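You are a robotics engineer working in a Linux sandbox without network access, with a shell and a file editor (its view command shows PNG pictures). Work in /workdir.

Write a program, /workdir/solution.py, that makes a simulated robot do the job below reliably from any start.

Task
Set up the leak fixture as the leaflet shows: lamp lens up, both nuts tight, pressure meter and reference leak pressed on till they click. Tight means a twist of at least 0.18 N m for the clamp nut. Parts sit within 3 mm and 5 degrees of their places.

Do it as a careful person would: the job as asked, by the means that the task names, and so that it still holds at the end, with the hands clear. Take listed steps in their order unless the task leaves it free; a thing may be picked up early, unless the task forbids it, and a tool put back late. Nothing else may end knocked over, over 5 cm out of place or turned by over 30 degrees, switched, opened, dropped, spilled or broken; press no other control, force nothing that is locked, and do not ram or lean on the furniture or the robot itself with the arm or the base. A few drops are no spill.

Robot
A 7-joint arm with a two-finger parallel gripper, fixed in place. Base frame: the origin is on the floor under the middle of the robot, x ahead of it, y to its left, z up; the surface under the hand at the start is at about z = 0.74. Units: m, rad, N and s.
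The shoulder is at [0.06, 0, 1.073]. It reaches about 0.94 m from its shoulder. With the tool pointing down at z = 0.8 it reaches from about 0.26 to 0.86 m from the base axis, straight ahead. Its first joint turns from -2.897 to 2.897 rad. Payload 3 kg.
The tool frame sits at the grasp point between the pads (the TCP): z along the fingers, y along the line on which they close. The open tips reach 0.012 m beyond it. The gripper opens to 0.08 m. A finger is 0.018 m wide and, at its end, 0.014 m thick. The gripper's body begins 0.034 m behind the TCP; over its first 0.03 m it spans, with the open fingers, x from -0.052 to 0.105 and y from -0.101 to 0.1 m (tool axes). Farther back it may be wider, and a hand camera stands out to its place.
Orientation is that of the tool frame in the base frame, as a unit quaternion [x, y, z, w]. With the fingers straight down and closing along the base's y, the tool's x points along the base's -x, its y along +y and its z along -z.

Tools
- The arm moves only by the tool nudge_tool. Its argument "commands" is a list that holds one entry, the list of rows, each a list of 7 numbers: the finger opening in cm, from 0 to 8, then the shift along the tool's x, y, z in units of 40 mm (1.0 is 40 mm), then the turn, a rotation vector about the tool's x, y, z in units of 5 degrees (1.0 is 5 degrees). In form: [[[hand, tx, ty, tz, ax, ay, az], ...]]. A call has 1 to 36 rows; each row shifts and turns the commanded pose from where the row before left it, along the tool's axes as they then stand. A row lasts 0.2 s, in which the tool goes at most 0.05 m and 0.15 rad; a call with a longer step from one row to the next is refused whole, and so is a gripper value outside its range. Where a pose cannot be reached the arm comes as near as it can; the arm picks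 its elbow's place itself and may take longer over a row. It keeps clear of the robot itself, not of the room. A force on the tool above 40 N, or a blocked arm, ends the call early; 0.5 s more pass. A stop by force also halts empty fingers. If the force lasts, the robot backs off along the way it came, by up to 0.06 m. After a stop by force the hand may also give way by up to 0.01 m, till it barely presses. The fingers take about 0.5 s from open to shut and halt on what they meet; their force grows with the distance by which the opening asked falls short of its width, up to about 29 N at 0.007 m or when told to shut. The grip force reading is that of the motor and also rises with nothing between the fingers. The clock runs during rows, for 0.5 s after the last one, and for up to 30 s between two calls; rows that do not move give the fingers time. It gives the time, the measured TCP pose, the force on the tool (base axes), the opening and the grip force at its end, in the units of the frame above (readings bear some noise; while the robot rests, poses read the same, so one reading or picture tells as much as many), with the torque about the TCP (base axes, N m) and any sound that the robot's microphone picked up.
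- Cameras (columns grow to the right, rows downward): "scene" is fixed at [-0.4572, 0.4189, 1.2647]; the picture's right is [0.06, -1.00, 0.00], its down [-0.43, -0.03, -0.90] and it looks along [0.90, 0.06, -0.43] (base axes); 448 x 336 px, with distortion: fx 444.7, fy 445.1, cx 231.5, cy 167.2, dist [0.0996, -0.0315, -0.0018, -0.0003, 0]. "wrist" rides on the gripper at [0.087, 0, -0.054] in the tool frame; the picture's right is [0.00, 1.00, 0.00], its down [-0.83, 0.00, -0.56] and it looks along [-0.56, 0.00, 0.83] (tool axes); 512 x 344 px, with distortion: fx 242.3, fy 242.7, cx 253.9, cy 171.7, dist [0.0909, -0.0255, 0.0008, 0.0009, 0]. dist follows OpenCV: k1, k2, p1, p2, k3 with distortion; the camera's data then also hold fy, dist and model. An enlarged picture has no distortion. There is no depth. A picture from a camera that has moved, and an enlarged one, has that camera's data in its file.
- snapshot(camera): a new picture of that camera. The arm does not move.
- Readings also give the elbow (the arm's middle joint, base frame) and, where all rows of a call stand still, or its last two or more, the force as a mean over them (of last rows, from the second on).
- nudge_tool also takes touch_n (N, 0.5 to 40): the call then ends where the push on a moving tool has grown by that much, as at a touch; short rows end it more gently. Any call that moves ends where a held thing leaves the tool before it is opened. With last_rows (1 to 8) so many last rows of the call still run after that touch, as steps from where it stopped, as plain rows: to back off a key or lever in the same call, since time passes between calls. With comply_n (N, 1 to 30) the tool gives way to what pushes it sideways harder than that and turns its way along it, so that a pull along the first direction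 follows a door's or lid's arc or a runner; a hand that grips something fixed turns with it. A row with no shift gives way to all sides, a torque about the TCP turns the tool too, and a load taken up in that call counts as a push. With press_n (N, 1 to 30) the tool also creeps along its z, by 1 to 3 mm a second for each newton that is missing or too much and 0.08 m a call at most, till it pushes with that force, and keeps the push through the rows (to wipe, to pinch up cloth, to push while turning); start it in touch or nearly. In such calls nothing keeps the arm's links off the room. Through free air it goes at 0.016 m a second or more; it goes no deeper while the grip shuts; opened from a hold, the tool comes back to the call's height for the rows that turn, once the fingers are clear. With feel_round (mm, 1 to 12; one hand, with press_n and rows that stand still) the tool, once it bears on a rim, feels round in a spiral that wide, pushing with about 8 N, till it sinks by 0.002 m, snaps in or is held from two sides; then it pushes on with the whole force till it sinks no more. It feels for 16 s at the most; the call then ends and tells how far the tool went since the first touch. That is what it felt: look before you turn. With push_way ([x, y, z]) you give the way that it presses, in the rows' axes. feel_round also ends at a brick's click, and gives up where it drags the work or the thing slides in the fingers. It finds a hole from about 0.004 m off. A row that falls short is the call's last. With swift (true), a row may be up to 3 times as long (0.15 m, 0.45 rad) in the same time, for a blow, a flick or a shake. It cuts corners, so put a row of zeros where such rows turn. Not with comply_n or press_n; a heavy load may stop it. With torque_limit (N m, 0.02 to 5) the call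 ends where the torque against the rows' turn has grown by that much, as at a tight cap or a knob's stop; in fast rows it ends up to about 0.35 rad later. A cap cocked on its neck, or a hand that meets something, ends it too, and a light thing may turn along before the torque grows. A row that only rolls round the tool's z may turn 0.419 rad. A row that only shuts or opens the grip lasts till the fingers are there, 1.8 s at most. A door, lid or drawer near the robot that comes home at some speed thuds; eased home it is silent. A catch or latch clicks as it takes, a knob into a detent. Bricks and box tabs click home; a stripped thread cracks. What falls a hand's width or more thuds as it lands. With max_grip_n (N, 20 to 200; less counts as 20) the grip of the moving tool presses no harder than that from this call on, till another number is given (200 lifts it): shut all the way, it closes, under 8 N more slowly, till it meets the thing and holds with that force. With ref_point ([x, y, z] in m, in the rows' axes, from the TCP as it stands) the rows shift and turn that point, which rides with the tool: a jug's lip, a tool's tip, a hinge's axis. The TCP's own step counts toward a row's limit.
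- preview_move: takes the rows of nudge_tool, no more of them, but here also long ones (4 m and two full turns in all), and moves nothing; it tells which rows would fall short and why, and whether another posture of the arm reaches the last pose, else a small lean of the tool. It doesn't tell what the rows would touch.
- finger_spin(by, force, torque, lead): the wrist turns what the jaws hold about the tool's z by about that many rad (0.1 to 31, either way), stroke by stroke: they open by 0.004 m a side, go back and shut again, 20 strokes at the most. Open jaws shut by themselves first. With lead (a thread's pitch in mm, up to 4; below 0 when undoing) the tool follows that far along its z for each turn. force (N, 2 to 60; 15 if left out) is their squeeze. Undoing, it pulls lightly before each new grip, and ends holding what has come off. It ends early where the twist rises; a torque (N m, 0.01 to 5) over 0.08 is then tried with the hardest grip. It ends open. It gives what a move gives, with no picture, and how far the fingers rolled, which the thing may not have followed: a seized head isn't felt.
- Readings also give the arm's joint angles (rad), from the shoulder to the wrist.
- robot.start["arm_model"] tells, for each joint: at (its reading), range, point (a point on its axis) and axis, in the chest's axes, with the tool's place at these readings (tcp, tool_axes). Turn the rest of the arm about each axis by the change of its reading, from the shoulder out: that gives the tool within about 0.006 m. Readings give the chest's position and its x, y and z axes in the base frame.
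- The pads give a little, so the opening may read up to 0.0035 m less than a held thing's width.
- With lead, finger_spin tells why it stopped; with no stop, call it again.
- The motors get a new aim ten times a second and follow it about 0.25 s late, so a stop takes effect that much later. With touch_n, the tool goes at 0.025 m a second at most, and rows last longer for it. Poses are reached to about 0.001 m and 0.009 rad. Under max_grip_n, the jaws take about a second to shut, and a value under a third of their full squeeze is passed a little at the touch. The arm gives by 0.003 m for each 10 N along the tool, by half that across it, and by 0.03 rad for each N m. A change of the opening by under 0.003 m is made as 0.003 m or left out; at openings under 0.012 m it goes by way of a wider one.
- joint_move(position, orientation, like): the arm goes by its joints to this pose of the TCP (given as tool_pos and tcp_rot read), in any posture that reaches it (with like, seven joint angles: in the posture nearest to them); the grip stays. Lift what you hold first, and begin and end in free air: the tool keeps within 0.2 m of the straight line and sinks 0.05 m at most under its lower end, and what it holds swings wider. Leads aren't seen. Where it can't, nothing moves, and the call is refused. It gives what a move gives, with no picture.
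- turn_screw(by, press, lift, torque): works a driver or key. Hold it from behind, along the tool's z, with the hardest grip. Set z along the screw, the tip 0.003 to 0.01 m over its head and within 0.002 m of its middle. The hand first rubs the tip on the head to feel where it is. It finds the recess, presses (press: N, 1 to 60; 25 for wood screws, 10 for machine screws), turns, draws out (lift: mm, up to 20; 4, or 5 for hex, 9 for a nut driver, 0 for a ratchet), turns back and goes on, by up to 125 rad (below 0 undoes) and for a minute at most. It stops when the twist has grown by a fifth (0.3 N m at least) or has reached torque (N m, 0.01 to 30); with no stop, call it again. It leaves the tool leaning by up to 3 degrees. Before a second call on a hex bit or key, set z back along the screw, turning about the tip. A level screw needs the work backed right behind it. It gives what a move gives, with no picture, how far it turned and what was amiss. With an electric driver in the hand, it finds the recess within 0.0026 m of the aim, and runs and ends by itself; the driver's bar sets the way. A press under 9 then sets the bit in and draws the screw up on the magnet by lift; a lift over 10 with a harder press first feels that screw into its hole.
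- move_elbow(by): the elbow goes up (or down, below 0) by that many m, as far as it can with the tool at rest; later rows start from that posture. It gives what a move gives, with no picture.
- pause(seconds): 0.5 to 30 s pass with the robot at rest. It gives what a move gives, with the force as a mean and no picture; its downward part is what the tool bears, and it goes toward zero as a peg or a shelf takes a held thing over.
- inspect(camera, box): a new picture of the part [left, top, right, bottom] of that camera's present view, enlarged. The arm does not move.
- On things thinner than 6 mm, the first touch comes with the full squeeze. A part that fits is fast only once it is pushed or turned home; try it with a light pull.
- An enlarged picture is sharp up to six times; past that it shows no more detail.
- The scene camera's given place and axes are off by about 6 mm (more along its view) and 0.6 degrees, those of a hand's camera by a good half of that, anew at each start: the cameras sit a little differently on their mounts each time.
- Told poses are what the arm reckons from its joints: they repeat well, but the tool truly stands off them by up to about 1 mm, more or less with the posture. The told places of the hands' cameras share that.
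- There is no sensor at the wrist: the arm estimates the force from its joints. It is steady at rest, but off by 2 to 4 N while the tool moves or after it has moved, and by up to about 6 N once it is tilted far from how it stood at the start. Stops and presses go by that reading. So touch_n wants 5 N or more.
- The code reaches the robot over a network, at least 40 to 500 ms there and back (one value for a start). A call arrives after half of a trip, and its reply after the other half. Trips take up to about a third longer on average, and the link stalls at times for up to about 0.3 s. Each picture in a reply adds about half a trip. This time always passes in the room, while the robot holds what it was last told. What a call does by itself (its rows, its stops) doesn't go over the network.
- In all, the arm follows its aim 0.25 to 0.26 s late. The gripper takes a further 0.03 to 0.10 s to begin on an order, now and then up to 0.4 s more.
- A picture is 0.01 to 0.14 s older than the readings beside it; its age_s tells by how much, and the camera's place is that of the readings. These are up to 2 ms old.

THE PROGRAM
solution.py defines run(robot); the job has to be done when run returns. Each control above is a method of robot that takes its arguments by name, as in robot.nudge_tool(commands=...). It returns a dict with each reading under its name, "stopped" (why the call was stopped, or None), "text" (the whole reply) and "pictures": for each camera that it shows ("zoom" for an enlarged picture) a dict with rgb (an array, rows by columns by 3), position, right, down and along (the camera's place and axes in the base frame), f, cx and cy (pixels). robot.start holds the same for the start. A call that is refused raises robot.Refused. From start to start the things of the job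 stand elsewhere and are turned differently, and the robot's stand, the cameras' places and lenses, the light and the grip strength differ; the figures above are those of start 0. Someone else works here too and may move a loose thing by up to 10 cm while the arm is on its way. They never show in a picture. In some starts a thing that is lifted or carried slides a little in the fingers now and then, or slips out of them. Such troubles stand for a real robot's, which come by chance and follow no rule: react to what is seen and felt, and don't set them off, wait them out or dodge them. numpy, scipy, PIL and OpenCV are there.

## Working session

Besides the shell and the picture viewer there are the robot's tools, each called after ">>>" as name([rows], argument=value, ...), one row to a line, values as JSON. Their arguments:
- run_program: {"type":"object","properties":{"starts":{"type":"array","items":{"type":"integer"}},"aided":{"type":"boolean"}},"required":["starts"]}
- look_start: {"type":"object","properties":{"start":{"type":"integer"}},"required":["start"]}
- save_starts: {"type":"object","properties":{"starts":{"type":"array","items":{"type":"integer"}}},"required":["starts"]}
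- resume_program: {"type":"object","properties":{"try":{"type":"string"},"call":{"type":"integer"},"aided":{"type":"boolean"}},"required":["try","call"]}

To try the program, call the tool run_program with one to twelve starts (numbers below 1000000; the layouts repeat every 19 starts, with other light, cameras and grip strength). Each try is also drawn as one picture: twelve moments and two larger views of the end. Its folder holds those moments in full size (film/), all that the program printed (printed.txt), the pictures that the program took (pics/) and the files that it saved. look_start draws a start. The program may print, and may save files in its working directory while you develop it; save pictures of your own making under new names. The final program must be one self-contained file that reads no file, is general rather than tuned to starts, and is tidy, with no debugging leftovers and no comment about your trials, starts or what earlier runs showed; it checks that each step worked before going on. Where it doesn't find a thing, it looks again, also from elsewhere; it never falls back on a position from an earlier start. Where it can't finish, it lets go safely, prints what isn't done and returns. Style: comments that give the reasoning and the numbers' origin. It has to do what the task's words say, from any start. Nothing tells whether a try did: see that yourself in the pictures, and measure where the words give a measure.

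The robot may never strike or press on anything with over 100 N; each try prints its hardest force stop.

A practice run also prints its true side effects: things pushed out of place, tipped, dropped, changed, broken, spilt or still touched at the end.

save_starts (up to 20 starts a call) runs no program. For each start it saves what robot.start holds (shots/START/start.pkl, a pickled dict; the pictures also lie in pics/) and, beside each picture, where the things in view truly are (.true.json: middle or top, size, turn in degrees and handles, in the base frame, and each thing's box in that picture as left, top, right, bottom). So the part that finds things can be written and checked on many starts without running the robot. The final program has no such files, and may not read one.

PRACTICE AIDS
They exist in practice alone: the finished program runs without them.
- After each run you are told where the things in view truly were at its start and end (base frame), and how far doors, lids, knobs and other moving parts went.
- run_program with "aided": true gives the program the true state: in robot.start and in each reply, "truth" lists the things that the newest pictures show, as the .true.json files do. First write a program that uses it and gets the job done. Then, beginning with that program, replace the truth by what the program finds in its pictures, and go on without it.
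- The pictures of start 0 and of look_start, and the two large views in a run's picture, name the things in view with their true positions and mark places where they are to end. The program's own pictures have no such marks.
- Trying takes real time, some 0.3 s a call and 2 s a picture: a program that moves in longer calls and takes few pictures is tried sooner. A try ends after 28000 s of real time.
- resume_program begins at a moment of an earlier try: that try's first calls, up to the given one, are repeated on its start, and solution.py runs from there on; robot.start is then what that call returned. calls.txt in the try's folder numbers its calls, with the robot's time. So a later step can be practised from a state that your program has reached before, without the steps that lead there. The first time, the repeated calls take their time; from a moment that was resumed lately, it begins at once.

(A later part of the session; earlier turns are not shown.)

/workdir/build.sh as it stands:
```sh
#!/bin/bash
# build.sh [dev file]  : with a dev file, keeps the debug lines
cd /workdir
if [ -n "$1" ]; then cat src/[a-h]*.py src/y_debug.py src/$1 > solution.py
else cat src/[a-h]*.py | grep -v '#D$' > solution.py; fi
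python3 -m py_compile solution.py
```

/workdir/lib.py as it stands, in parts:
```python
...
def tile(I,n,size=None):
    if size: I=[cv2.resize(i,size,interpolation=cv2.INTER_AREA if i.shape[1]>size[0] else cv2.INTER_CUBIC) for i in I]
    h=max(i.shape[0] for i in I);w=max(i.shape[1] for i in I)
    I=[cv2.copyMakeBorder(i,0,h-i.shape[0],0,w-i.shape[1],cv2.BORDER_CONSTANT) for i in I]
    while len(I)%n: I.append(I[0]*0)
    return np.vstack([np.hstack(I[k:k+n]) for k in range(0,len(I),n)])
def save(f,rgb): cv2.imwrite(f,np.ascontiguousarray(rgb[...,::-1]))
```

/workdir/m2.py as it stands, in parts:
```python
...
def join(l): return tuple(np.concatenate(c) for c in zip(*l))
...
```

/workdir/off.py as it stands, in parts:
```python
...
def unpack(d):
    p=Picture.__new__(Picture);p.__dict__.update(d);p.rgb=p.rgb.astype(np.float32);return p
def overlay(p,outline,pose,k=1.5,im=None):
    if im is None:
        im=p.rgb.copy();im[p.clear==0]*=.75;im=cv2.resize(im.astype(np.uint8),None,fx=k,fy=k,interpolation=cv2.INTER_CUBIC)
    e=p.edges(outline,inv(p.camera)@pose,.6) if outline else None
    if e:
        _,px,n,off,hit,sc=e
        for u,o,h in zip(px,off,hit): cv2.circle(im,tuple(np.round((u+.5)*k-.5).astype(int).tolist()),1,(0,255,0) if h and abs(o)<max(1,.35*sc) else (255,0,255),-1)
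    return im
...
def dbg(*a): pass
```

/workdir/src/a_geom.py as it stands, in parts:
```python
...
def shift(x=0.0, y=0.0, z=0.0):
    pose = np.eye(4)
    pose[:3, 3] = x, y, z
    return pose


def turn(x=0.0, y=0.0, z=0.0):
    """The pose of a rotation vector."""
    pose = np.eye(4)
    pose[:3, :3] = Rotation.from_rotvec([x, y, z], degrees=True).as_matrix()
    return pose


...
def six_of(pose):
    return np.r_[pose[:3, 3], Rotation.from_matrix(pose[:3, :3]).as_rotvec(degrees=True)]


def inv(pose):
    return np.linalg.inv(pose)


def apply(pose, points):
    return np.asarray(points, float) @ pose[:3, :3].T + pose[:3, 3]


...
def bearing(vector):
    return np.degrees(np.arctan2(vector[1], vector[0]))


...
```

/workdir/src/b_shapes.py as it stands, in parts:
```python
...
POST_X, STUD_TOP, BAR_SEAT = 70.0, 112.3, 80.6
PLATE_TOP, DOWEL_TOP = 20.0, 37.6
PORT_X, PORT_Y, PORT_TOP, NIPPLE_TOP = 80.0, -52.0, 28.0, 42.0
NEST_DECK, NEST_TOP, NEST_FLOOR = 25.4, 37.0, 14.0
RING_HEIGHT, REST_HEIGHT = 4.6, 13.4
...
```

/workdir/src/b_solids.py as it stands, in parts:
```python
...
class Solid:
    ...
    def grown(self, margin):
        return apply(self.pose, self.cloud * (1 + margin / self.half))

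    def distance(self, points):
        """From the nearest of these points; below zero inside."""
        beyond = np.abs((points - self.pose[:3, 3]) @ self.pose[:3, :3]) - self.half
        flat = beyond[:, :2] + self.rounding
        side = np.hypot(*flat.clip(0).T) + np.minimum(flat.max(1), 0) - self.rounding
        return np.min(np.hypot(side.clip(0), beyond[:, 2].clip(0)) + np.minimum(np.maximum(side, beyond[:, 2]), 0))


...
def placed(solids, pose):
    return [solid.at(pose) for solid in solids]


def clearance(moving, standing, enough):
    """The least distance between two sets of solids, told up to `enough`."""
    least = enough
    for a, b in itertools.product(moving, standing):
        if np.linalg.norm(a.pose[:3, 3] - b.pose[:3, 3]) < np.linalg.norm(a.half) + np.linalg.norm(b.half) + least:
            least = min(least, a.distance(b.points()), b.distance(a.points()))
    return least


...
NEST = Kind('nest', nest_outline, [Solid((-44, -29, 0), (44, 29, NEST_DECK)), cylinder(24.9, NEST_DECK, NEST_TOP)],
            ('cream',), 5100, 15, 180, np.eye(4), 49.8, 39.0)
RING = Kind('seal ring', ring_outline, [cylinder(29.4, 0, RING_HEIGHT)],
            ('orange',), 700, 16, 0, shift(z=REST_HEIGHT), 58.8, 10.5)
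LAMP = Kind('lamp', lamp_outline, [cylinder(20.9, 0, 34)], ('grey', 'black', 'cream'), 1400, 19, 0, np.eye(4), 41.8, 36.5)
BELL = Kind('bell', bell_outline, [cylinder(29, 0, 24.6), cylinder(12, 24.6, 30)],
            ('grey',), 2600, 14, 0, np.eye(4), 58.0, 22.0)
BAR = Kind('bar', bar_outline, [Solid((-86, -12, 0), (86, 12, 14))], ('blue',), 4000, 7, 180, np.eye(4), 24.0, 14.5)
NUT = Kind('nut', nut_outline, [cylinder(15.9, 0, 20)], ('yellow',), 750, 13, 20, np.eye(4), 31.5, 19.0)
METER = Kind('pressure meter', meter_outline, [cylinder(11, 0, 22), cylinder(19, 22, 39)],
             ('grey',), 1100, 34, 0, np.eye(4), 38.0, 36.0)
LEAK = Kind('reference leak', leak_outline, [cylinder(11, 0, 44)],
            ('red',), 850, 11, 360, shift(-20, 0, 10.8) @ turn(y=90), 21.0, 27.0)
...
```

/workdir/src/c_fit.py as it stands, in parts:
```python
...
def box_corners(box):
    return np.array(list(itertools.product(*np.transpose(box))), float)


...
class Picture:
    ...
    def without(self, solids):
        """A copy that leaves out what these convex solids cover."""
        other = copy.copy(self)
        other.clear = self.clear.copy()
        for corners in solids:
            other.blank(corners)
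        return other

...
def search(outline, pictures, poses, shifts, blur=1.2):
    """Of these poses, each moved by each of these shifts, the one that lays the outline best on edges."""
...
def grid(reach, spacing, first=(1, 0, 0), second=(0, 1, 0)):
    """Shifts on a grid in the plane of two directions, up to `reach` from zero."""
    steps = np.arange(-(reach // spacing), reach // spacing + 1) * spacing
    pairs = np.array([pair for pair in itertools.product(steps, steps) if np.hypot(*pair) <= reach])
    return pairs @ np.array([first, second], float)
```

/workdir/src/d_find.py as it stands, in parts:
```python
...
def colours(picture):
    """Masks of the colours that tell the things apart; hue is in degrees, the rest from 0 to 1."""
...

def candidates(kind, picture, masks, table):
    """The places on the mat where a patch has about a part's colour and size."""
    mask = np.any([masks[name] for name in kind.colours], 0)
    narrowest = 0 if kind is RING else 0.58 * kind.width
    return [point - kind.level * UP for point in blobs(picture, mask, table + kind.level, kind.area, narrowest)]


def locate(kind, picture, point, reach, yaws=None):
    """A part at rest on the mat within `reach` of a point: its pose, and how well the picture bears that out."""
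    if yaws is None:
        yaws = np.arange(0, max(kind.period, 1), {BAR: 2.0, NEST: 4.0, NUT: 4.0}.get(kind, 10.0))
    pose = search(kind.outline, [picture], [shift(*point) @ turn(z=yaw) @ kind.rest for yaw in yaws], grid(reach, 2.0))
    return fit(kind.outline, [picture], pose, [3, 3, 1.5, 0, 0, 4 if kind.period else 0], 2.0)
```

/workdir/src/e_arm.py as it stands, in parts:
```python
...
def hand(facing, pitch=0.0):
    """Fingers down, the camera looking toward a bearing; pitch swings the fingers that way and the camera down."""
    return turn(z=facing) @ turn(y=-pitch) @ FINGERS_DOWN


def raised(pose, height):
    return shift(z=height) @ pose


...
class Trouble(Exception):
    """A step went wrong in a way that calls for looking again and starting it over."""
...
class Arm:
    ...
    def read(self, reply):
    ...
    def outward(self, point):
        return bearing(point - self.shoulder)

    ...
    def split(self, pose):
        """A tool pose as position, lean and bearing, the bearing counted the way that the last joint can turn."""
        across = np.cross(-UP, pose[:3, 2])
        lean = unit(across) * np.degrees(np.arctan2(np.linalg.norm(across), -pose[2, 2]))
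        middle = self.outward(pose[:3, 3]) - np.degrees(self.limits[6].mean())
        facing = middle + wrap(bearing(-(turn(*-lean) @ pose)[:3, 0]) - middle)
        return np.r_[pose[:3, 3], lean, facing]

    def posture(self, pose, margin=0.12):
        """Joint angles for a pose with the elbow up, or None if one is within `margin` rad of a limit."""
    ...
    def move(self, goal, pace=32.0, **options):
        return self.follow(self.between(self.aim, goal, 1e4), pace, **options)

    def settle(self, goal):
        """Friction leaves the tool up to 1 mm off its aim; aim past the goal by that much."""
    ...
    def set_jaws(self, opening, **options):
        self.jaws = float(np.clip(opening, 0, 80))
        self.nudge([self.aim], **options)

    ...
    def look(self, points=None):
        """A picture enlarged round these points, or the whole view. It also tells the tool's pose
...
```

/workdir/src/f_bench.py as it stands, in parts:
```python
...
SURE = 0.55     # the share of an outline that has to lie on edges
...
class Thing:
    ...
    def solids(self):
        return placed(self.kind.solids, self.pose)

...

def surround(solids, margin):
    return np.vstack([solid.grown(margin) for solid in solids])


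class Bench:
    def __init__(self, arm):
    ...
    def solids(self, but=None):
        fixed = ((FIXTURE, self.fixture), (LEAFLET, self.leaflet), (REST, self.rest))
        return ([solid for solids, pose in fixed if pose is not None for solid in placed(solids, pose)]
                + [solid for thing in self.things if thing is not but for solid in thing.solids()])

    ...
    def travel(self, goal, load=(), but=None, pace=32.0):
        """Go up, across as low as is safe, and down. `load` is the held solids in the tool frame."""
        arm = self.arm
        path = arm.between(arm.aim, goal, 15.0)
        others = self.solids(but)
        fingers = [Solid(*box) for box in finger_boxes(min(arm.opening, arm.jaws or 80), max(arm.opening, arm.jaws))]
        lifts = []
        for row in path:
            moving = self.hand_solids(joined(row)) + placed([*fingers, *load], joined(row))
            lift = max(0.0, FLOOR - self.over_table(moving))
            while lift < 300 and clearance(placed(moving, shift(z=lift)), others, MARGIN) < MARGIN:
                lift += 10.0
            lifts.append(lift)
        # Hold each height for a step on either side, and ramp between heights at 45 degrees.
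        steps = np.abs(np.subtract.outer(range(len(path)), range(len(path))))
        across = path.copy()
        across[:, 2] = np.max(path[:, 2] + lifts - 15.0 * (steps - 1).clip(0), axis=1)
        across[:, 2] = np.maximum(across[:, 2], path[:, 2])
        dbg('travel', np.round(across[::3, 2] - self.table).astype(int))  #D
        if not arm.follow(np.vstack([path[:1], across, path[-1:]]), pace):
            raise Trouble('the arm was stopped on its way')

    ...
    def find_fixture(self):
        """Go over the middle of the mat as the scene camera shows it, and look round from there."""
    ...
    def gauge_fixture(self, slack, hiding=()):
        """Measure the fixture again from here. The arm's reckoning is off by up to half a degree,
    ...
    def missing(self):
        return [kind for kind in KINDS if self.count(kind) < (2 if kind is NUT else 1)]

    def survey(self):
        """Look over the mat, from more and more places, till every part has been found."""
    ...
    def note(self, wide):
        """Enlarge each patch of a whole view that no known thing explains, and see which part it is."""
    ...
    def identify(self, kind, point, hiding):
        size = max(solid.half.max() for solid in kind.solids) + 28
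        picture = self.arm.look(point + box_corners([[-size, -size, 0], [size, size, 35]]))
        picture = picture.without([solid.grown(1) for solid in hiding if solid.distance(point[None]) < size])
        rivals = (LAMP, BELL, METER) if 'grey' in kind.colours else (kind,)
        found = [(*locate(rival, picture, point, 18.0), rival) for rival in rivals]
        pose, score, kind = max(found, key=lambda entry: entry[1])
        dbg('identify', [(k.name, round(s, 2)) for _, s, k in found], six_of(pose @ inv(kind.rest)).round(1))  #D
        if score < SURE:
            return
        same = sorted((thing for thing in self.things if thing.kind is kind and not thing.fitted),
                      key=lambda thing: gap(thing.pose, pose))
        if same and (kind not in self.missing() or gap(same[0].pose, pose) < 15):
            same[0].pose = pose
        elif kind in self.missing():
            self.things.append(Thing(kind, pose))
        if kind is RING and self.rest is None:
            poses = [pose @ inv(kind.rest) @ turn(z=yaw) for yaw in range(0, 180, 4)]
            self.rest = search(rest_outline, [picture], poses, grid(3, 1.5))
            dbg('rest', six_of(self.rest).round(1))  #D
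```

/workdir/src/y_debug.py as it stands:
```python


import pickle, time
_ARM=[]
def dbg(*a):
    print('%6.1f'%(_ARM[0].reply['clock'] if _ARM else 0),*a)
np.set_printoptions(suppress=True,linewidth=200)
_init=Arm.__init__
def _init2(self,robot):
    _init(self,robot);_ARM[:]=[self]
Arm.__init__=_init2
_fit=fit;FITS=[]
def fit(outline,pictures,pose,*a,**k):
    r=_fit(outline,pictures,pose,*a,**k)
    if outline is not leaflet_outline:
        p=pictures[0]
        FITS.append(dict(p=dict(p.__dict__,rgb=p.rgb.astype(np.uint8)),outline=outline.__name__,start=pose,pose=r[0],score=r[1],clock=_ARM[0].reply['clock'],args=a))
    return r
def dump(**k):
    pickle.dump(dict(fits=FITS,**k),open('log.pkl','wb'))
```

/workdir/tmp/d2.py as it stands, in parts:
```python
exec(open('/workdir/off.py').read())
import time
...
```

```bash
cd /workdir && python3 - <<'E'
s=open('src/d_find.py').read()
a=s.index('def locate')
s=s[:a]+'''def is_coloured(kind, picture, pose):
    """Whether the picture has a part's colour where it would be: the seal ring's outline is much like the bell's."""
    covered = (picture.clear > 0) & (picture.without([surround(placed(kind.solids, pose), -1)]).clear == 0)
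    return mask_of(kind, colours(picture))[covered].sum() > {RING: 0.12, METER: 0.3}.get(kind, 0.6) * covered.sum()


'''+s[a:]
s=s.replace('''    return fit(kind.outline, [picture], pose, [3, 3, 1.5, 0, 0, 4 if kind.period else 0], 2.0)
''','''    pose, score = fit(kind.outline, [picture], pose, [3, 3, 1.5, 0, 0, 4 if kind.period else 0], 2.0)
    return pose, score * is_coloured(kind, picture, pose)
''')
s=s.replace('''def candidates(kind, picture, masks, table):
    """The places on the mat where a patch has about a part's colour and size."""
    mask = np.any([masks[name] for name in kind.colours], 0)
''','''def mask_of(kind, masks):
    return np.any([masks[name] for name in kind.colours], 0)


def candidates(kind, picture, masks, table):
    """The places on the mat where a patch has about a part's colour and size."""
    mask = mask_of(kind, masks)
''')
open('src/d_find.py','w').write(s)
s=open('src/f_bench.py').read()
x='''def surround(solids, margin):
    return np.vstack([solid.grown(margin) for solid in solids])


'''
s=s.replace(x,'')
s=s.replace("[(k.name, round(s, 2)) for _, s, k in found]","[(k.name, round(float(s), 2)) for _, s, k in found]")
s=s.replace("dbg('travel', np.round(across[::3, 2] - self.table).astype(int))","dbg('travel', np.round(across[::4, 2] - self.table).astype(int)) if across[:, 2].min() < 1000 else 0")
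s+='''
    def gauge(self, thing):
        """Measure a loose part from close by. If it isn't there any more, forget it and return False."""
        picture = self.arm.look(surround(thing.solids(), 16))
        picture = picture.without([s.grown(1) for s in self.solids(but=thing) if self.in_front(s, thing, picture)])
        foot, kind = thing.foot(), thing.kind
        yaws = None if kind.period < 180 else bearing(foot[:3, 0]) + np.arange(-8, 9, 2.0)
        if kind is LEAK:  # which end is which shows surely only from here
            yaws = np.r_[yaws, yaws + 180]
        pose, score = locate(kind, picture, np.r_[foot[:2, 3], self.table], 10.0, yaws)
        dbg('gauge', kind.name, six_of(inv(foot) @ pose @ inv(kind.rest)).round(2), round(score, 2))  #D
        if score < SURE:
            self.things.remove(thing)
            return False
        thing.pose = pose
        return True

    @staticmethod
    def in_front(solid, thing, picture):
        """Whether a solid stands between the camera and some of a thing."""
        points = surround(thing.solids(), 0)[::7]
        rays = points + np.linspace(0.04, 0.8, 40)[:, None, None] * (picture.camera[:3, 3] - points)
        return solid.distance(rays.reshape(-1, 3)) < 0
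'''
open('src/f_bench.py','w').write(s)
s=open('src/b_solids.py').read()
s=s.replace("def clearance(",x+"def clearance(")
open('src/b_solids.py','w').write(s)
E
cat > src/g_job.py <<'E'


# ---------------------------------------------------------------------------
# Taking parts and putting them in place.
# ---------------------------------------------------------------------------

HOVER = 60.0  # from this far above its grip, the camera sees a part whole, clear of the fingers
SPARE = 14.0  # the jaws open this much wider than the part


@dataclass(eq=False)
class Place:
    """Where a part belongs in the fixture's frame, and how far above that it first meets its guides."""
    kind: Kind
    seat: np.ndarray
    lead: float


PLACES = (Place(NEST, shift(z=PLATE_TOP), DOWEL_TOP - PLATE_TOP),
          Place(RING, shift(z=PLATE_TOP + NEST_DECK), NEST_TOP - NEST_DECK),
          Place(LAMP, shift(z=PLATE_TOP + NEST_FLOOR), NEST_TOP - NEST_FLOOR),
          Place(BELL, shift(z=PLATE_TOP + NEST_DECK + RING_HEIGHT), 19.0),
          Place(BAR, shift(z=BAR_SEAT), STUD_TOP - BAR_SEAT),
          Place(NUT, shift(x=-POST_X, z=STUD_TOP - 1), 1.0),
          Place(NUT, shift(x=POST_X, z=STUD_TOP - 1), 1.0),
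          Place(METER, shift(-PORT_X, PORT_Y, PORT_TOP), NIPPLE_TOP - PORT_TOP),
          Place(LEAK, shift(PORT_X, PORT_Y, PORT_TOP), NIPPLE_TOP - PORT_TOP))


def direct_grips(kind):
    """The grips, from the point on the mat under a part, with which it can go straight into place."""
    if kind is LEAK:  # it lies on its side and has to stand: lean 45 degrees one way now, the other way then
        return [shift(kind.grip - 20, 0, 16.5) @ hand(0, -45)]
    # The nest is held by its collar, askew, so that the camera and the gripper's body pass the studs.
    facings = {NEST: (42, -42, 138, -138), BAR: (0, 180)}.get(kind, range(0, 360, 10))
    return [shift(z=kind.rest[2, 3] + kind.grip) @ hand(facing) for facing in facings]


class Hands:
    def __init__(self, bench):
        self.bench, self.arm = bench, bench.arm
        self.thing = self.hold = None  # what is in the fingers, and its pose in the tool frame

    # -- planning

    def best(self, tools, thing, opening, near):
        """Of these poses for taking or releasing, a reachable one with room to spare that faces about `near`."""
        ranked = []
        for k, tool in enumerate(tools):
            room = self.bench.room(tool, thing.kind.width, opening, thing)
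            if room > 6.5:
                ranked.append((abs(self.arm.split(tool)[6] - near) / 30 - room, k))
        for _, k in sorted(ranked):
            if self.arm.posture(tools[k]) is not None:
                return k
        return None

    def delivery(self, thing, hold, place):
        """The turn about the upright with which a part so held goes on its seat, or None."""
        yaws = (0, 180) if thing.kind.period == 180 else range(0, 360, 6)
        seat = self.bench.fixture @ place.seat
        k = self.best([seat @ turn(z=yaw) @ inv(hold) for yaw in yaws], thing, thing.kind.width + 10,
                      self.arm.outward(seat[:3, 3]))
        return None if k is None else yaws[k]

    def direct_grip(self, thing, place):
        grips, foot = direct_grips(thing.kind), thing.foot()
        if thing.kind.period == 180:
            grips = [grip for grip in grips if self.delivery(thing, inv(grip) @ thing.kind.rest, place) is not None]
        k = self.best([foot @ grip for grip in grips], thing, thing.kind.width + SPARE, self.arm.outward(foot[:3, 3]))
        return None if k is None else grips[k]

    # -- taking

    def take(self, thing, grip):
        arm, bench, kind = self.arm, self.bench, thing.kind
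        arm.jaws = kind.width + SPARE
        planned = thing.foot() @ grip
        bench.travel(raised(planned, HOVER))
        bench.note(arm.look())
        if not bench.gauge(thing):
            raise Trouble(f'the {kind.name} is not where it was')
        tool = thing.foot() @ grip
        if kind.period < 180:  # round, or as good as: keep the hand's bearing
            tool[:3, :3] = planned[:3, :3]
        error = six_of(inv(planned) @ tool)
        if (np.linalg.norm(error[:3]) > 12 or np.linalg.norm(error[3:]) > 12
                or bench.room(tool, kind.width, arm.jaws, thing) < 5):
            raise Trouble(f'the {kind.name} has to be taken another way')
        arm.move(raised(tool, 26), 16.0)
        if not arm.move(tool, 4.0, touch_n=8) and arm.pose[2, 3] > tool[2, 3] + 2:
            raise Trouble(f'the fingers met something over the {kind.name}')
        arm.settle(tool)
        snap('around')  #D
        arm.set_jaws(kind.width - 1.0 if kind is RING else 0)
        dbg('closed', kind.name, round(arm.opening, 1), arm.reply['grip_force'], arm.force)  #D
        self.thing, self.hold = thing, inv(tool) @ thing.pose
        self.gauge_hold()

    def gauge_hold(self):
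        """Measure how the part sits in the fingers."""
        arm, kind = self.arm, self.thing.kind
        picture = arm.look(surround(placed(kind.solids, arm.pose @ self.hold), 8))
        pose = arm.pose @ self.hold
        if kind is NUT:
            pose = search(kind.outline, [picture], [pose @ turn(z=yaw) for yaw in range(-10, 10, 2)], grid(1.5, 0.75), 0.4)
        pose, score = fit(kind.outline, [picture], pose, [2, 0.5, 2, 1, 3, 2], 2.0, arm.pose)
        dbg('hold', six_of(inv(arm.pose) @ pose @ inv(self.hold)).round(2), round(score, 2), round(arm.opening, 1))  #D
        self.hold = inv(arm.pose) @ pose
        self.thing.pose = pose

    # -- putting

    def bring(self, place):
        """Carry the part over its place, and line it up 3 mm short of its guides. Gives the tool's pose when home."""
        arm, bench, thing = self.arm, self.bench, self.thing
        yaw = self.delivery(thing, self.hold, place)
        if yaw is None:
            raise Trouble(f'the {thing.kind.name} is held badly')

        def home():
            return bench.fixture @ place.seat @ turn(z=yaw) @ inv(self.hold)

        bench.travel(raised(home(), place.lead + 14), placed(thing.kind.solids, self.hold), thing, 24.0)
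        self.gauge_hold()
        bench.gauge_fixture([2, 2, 1.5, 0.3, 0.3, 0.4])
        arm.move(raised(home(), place.lead + 3), 6.0)
        arm.settle(raised(home(), place.lead + 3))
        self.gauge_hold()  #D
        bench.gauge_fixture([2, 2, 1.5, 0.3, 0.3, 0.4])  #D
        return home()

    def lower(self, home, beyond, touch):
        """Go down to `beyond` mm under the home pose, or till a touch. Gives how far short of home it stands."""
        arm = self.arm
        arm.move(raised(arm.aim, home[2, 3] - beyond - arm.pose[2, 3]), 2.5, touch_n=touch)
        dbg('lowered', six_of(inv(home) @ arm.pose).round(2), arm.force, arm.reply['text'].split('chest axes')[1][55:])  #D
        return arm.pose[2, 3] - home[2, 3]

    def let_go(self):
        arm, thing = self.arm, self.thing
        thing.pose = arm.pose @ self.hold
        self.thing = self.hold = None
        arm.set_jaws(thing.kind.width + 10)
        arm.move(raised(arm.aim, 45), 12.0)
E
cat >> src/y_debug.py <<'E'
def snap(name,box=((-45,-60,-10),(45,60,45))):
    arm=_ARM[0];p=arm.look(apply(arm.pose,box_corners(box)))
    FITS.append(dict(p=dict(p.__dict__,rgb=p.rgb.astype(np.uint8)),outline=None,name=name,pose=None,score=0,clock=arm.reply['clock']))
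E
cat > src/z_dev.py <<'E'

def run(robot):
    arm=Arm(robot);b=Bench(arm);h=Hands(b)
    try:
        b.find_fixture();b.survey()
        dbg('missing',[k.name for k in b.missing()])
        for place in PLACES[:5]:
            t=[t for t in b.things if t.kind is place.kind and not t.fitted][0]
            h.take(t,h.direct_grip(t,place))
            home=h.bring(place)
            h.lower(home,2,7)
            h.gauge_hold()
            h.let_go();t.fitted=True
            p=arm.look(surround(t.solids(),15))
            pose,s=fit(t.kind.outline,[p],b.fixture@place.seat@turn(z=bearing((inv(b.fixture)@t.pose)[:3,0])),[2,2,3,2,2,2],3.)
            dbg('PLACED',t.kind.name,six_of(inv(b.fixture@place.seat)@pose).round(2),round(s,2))
    finally: dump()
E
cat > show.py <<'E'
import sys
exec(open('/workdir/off.py').read())
run=sys.argv[1];L=pickle.load(open(f'/workdir/runs/{run}/log.pkl','rb'));Fs=L['fits']
if len(sys.argv)==2:
    print(' | '.join(f"{i} {f['clock']} {(f['outline'] or f['name']).replace('_outline','')} {f['score']:.2f}" for i,f in enumerate(Fs)))
else:
    ims=[];idx=[int(a) for a in sys.argv[2].split(',')];k=float(sys.argv[3]) if len(sys.argv)>3 else 1;n=int(sys.argv[4]) if len(sys.argv)>4 else 3
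    for i in idx:
        f=Fs[i];p=unpack(f['p']);im=overlay(p,globals().get(f['outline']) if f['outline'] else None,f['pose'],k);cv2.putText(im,f"{i} {f['score']:.2f}",(4,16),0,.5,(255,255,0),1);ims.append(im)
    save('/workdir/tmp/a.png',tile(ims,n))
E
./build.sh z_dev.py
```

```text
(no output)
```

>>> run_program(starts=[3])

```text
start 3: the program crashed; ended at 108 s after 80 calls; force stops 1, the hardest at 40 N; side effects: wj seal is still touched; picture: runs/013_start3/film.png
truly, at the start (base frame, m): nylon nest middle [0.435, 0.562, 0.758], turned 105.0 degrees; seal ring middle [0.341, 0.476, 0.755], turned 159.0 degrees; deck lamp middle [0.638, 0.524, 0.757], turned 95.0 degrees; test bell middle [0.342, 0.7, 0.755], turned -1.0 degrees; clamp bar middle [0.448, 0.191, 0.747], turned -113.0 degrees; pressure meter middle [0.708, 0.251, 0.759], turned -64.0 degrees; reference leak middle [0.776, 0.021, 0.751], turned 136.0 degrees; clamp nut middle [0.695, 0.471, 0.75], turned -168.0 degrees; clamp nut middle [0.779, 0.228, 0.75], turned 172.0 degrees; seal rest middle [0.341, 0.476, 0.746], turned 69.0 degrees
truly, at the end (base frame, m): nylon nest middle [0.612, 0.399, 0.778], turned 135.0 degrees; seal ring middle [0.342, 0.476, 0.756], turned 159.0 degrees; deck lamp middle [0.638, 0.524, 0.757], turned 95.0 degrees; clamp bar middle [0.448, 0.191, 0.747], turned -113.0 degrees; pressure meter middle [0.708, 0.251, 0.759], turned -64.0 degrees; reference leak middle [0.776, 0.021, 0.751], turned 136.0 degrees; clamp nut middle [0.695, 0.471, 0.75], turned -168.0 degrees; clamp nut middle [0.779, 0.228, 0.75], turned 172.0 degrees; seal rest middle [0.341, 0.476, 0.746], turned 69.0 degrees
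, ('pressure meter', 0.27)] [441.1 543.5 739.3   0.    0.    0. ]
  47.7 identify [('lamp', 0.17), ('bell', 0.0), ('pressure meter', 0.26)] [411.9 573.2 737.5   0.    0.    0. ]
  47.7 gauge nest [ 0.11 -2.81 -0.34  0.    0.    0.11] 0.95
  62.0 settle 4 [ 0.03  0.03 -0.55 -0.22  0.14  0.32]
  63.9 stop stopped in row 1: the force on the tool passed its limit at 40 N (the readings are from after the stop); the commanded pose is now the measured one [ 0.   0.2 -1.1 -0.1 -0.1 -0.1] [ 0.8  0.4 -0.8]
  63.9 closed nest 49.4 38.7 [ 0.8  0.4 -0.8]
  63.9 hold [-0.5  -0.   -0.34 -0.08  0.62  0.47] 0.75 49.4
  63.9 travel [ 89 124 169 169 169]
  70.4 hold [-0.09  0.    0.07 -0.03 -0.08  0.04] 0.78 49.4
  70.4 fixture [ 1.65  1.4   0.84 -0.07 -0.14  0.04] 0.91
  79.3 settle 4 [-0.01  0.22 -0.6  -0.11  0.01  0.03]
  79.3 hold [-0.03 -0.02  0.03  0.03 -0.05 -0.  ] 0.77 49.4
  79.3 fixture [-0.17 -0.28  0.31 -0.04  0.    0.01] 0.94
  83.0 stop stopped in row 6: the force on the tool changed by as much as was asked; the commanded pose now lies on the row's line, as far along as the tool got [ -0.8   0.4 -17.7   0.1  -0.2  -0.2] [-0.1 -1.  -1.2]
  83.0 lowered [ -0.15  -0.25 -14.76   0.17  -0.09  -0.03] [-0.1 -1.  -1.2] tops so far: 1, the hardest at 40 N
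stopped in row 6: the force on the tool changed by as much as was asked; the commanded pose now lies on the row's line, as far along as the tool got
  83.0 hold [ 0.02  0.04 -0.04  0.    0.05 -0.01] 0.8 49.4
  87.0 PLACED nest [   0.44   -0.24    0.21    0.13   -0.2  -179.58] 0.96
  87.0 travel [120 115 118 101  94  88]
  91.4 identify [('lamp', 0.24), ('bell', 0.97), ('pressure meter', 0.0)] [341.3 698.4 739.4   0.    0.    0. ]
  91.4 identify [('lamp', 0.0), ('bell', 0.0), ('pressure meter', 0.21)] [333.  652.9 739.    0.    0.    0. ]
  91.4 gauge seal ring [ 2.29  1.2  -1.07  0.    0.    0.  ] 1.0
 105.1 settle 4 [-0.37  1.02 -0.11  0.15  0.38  0.05]
 107.2 closed seal ring 57.5 0.4 [ 0.2 -1.4  0.1]
 107.2 hold [-1.46  0.04  0.53 -0.05  0.42  0.  ] 0.99 57.5
Traceback (most recent call last):
  File "solution.py", line 1214, in run
    home=h.bring(place)
  File "solution.py", line 1155, in bring
    raise Trouble(f'the {thing.kind.name} is held badly')
<run_path>.Trouble: the seal ring is held badly
```

```bash
cd /workdir && ls && wc -l src/* && cat build.sh
```

```text
__pycache__
build.sh
lib.py
m1.py
m2.py
m3.py
m4.py
off.py
pics
runs
shots
show.py
solution.py
src
start0
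t1.py
tmp
   71 src/a_geom.py
  165 src/b_shapes.py
  118 src/b_solids.py
  183 src/c_fit.py
   99 src/d_find.py
  193 src/e_arm.py
  207 src/f_bench.py
  145 src/g_job.py
   23 src/y_debug.py
   26 src/z_cal.py
   33 src/z_cal2.py
   17 src/z_dev.py
   30 src/z_survey.py
 1310 total
#!/bin/bash
# build.sh [dev file]  : with a dev file, keeps the debug lines
cd /workdir
if [ -n "$1" ]; then cat src/[a-h]*.py src/y_debug.py src/$1 > solution.py
else cat src/[a-h]*.py | grep -v '#D$' > solution.py; fi
python3 -m py_compile solution.py
```

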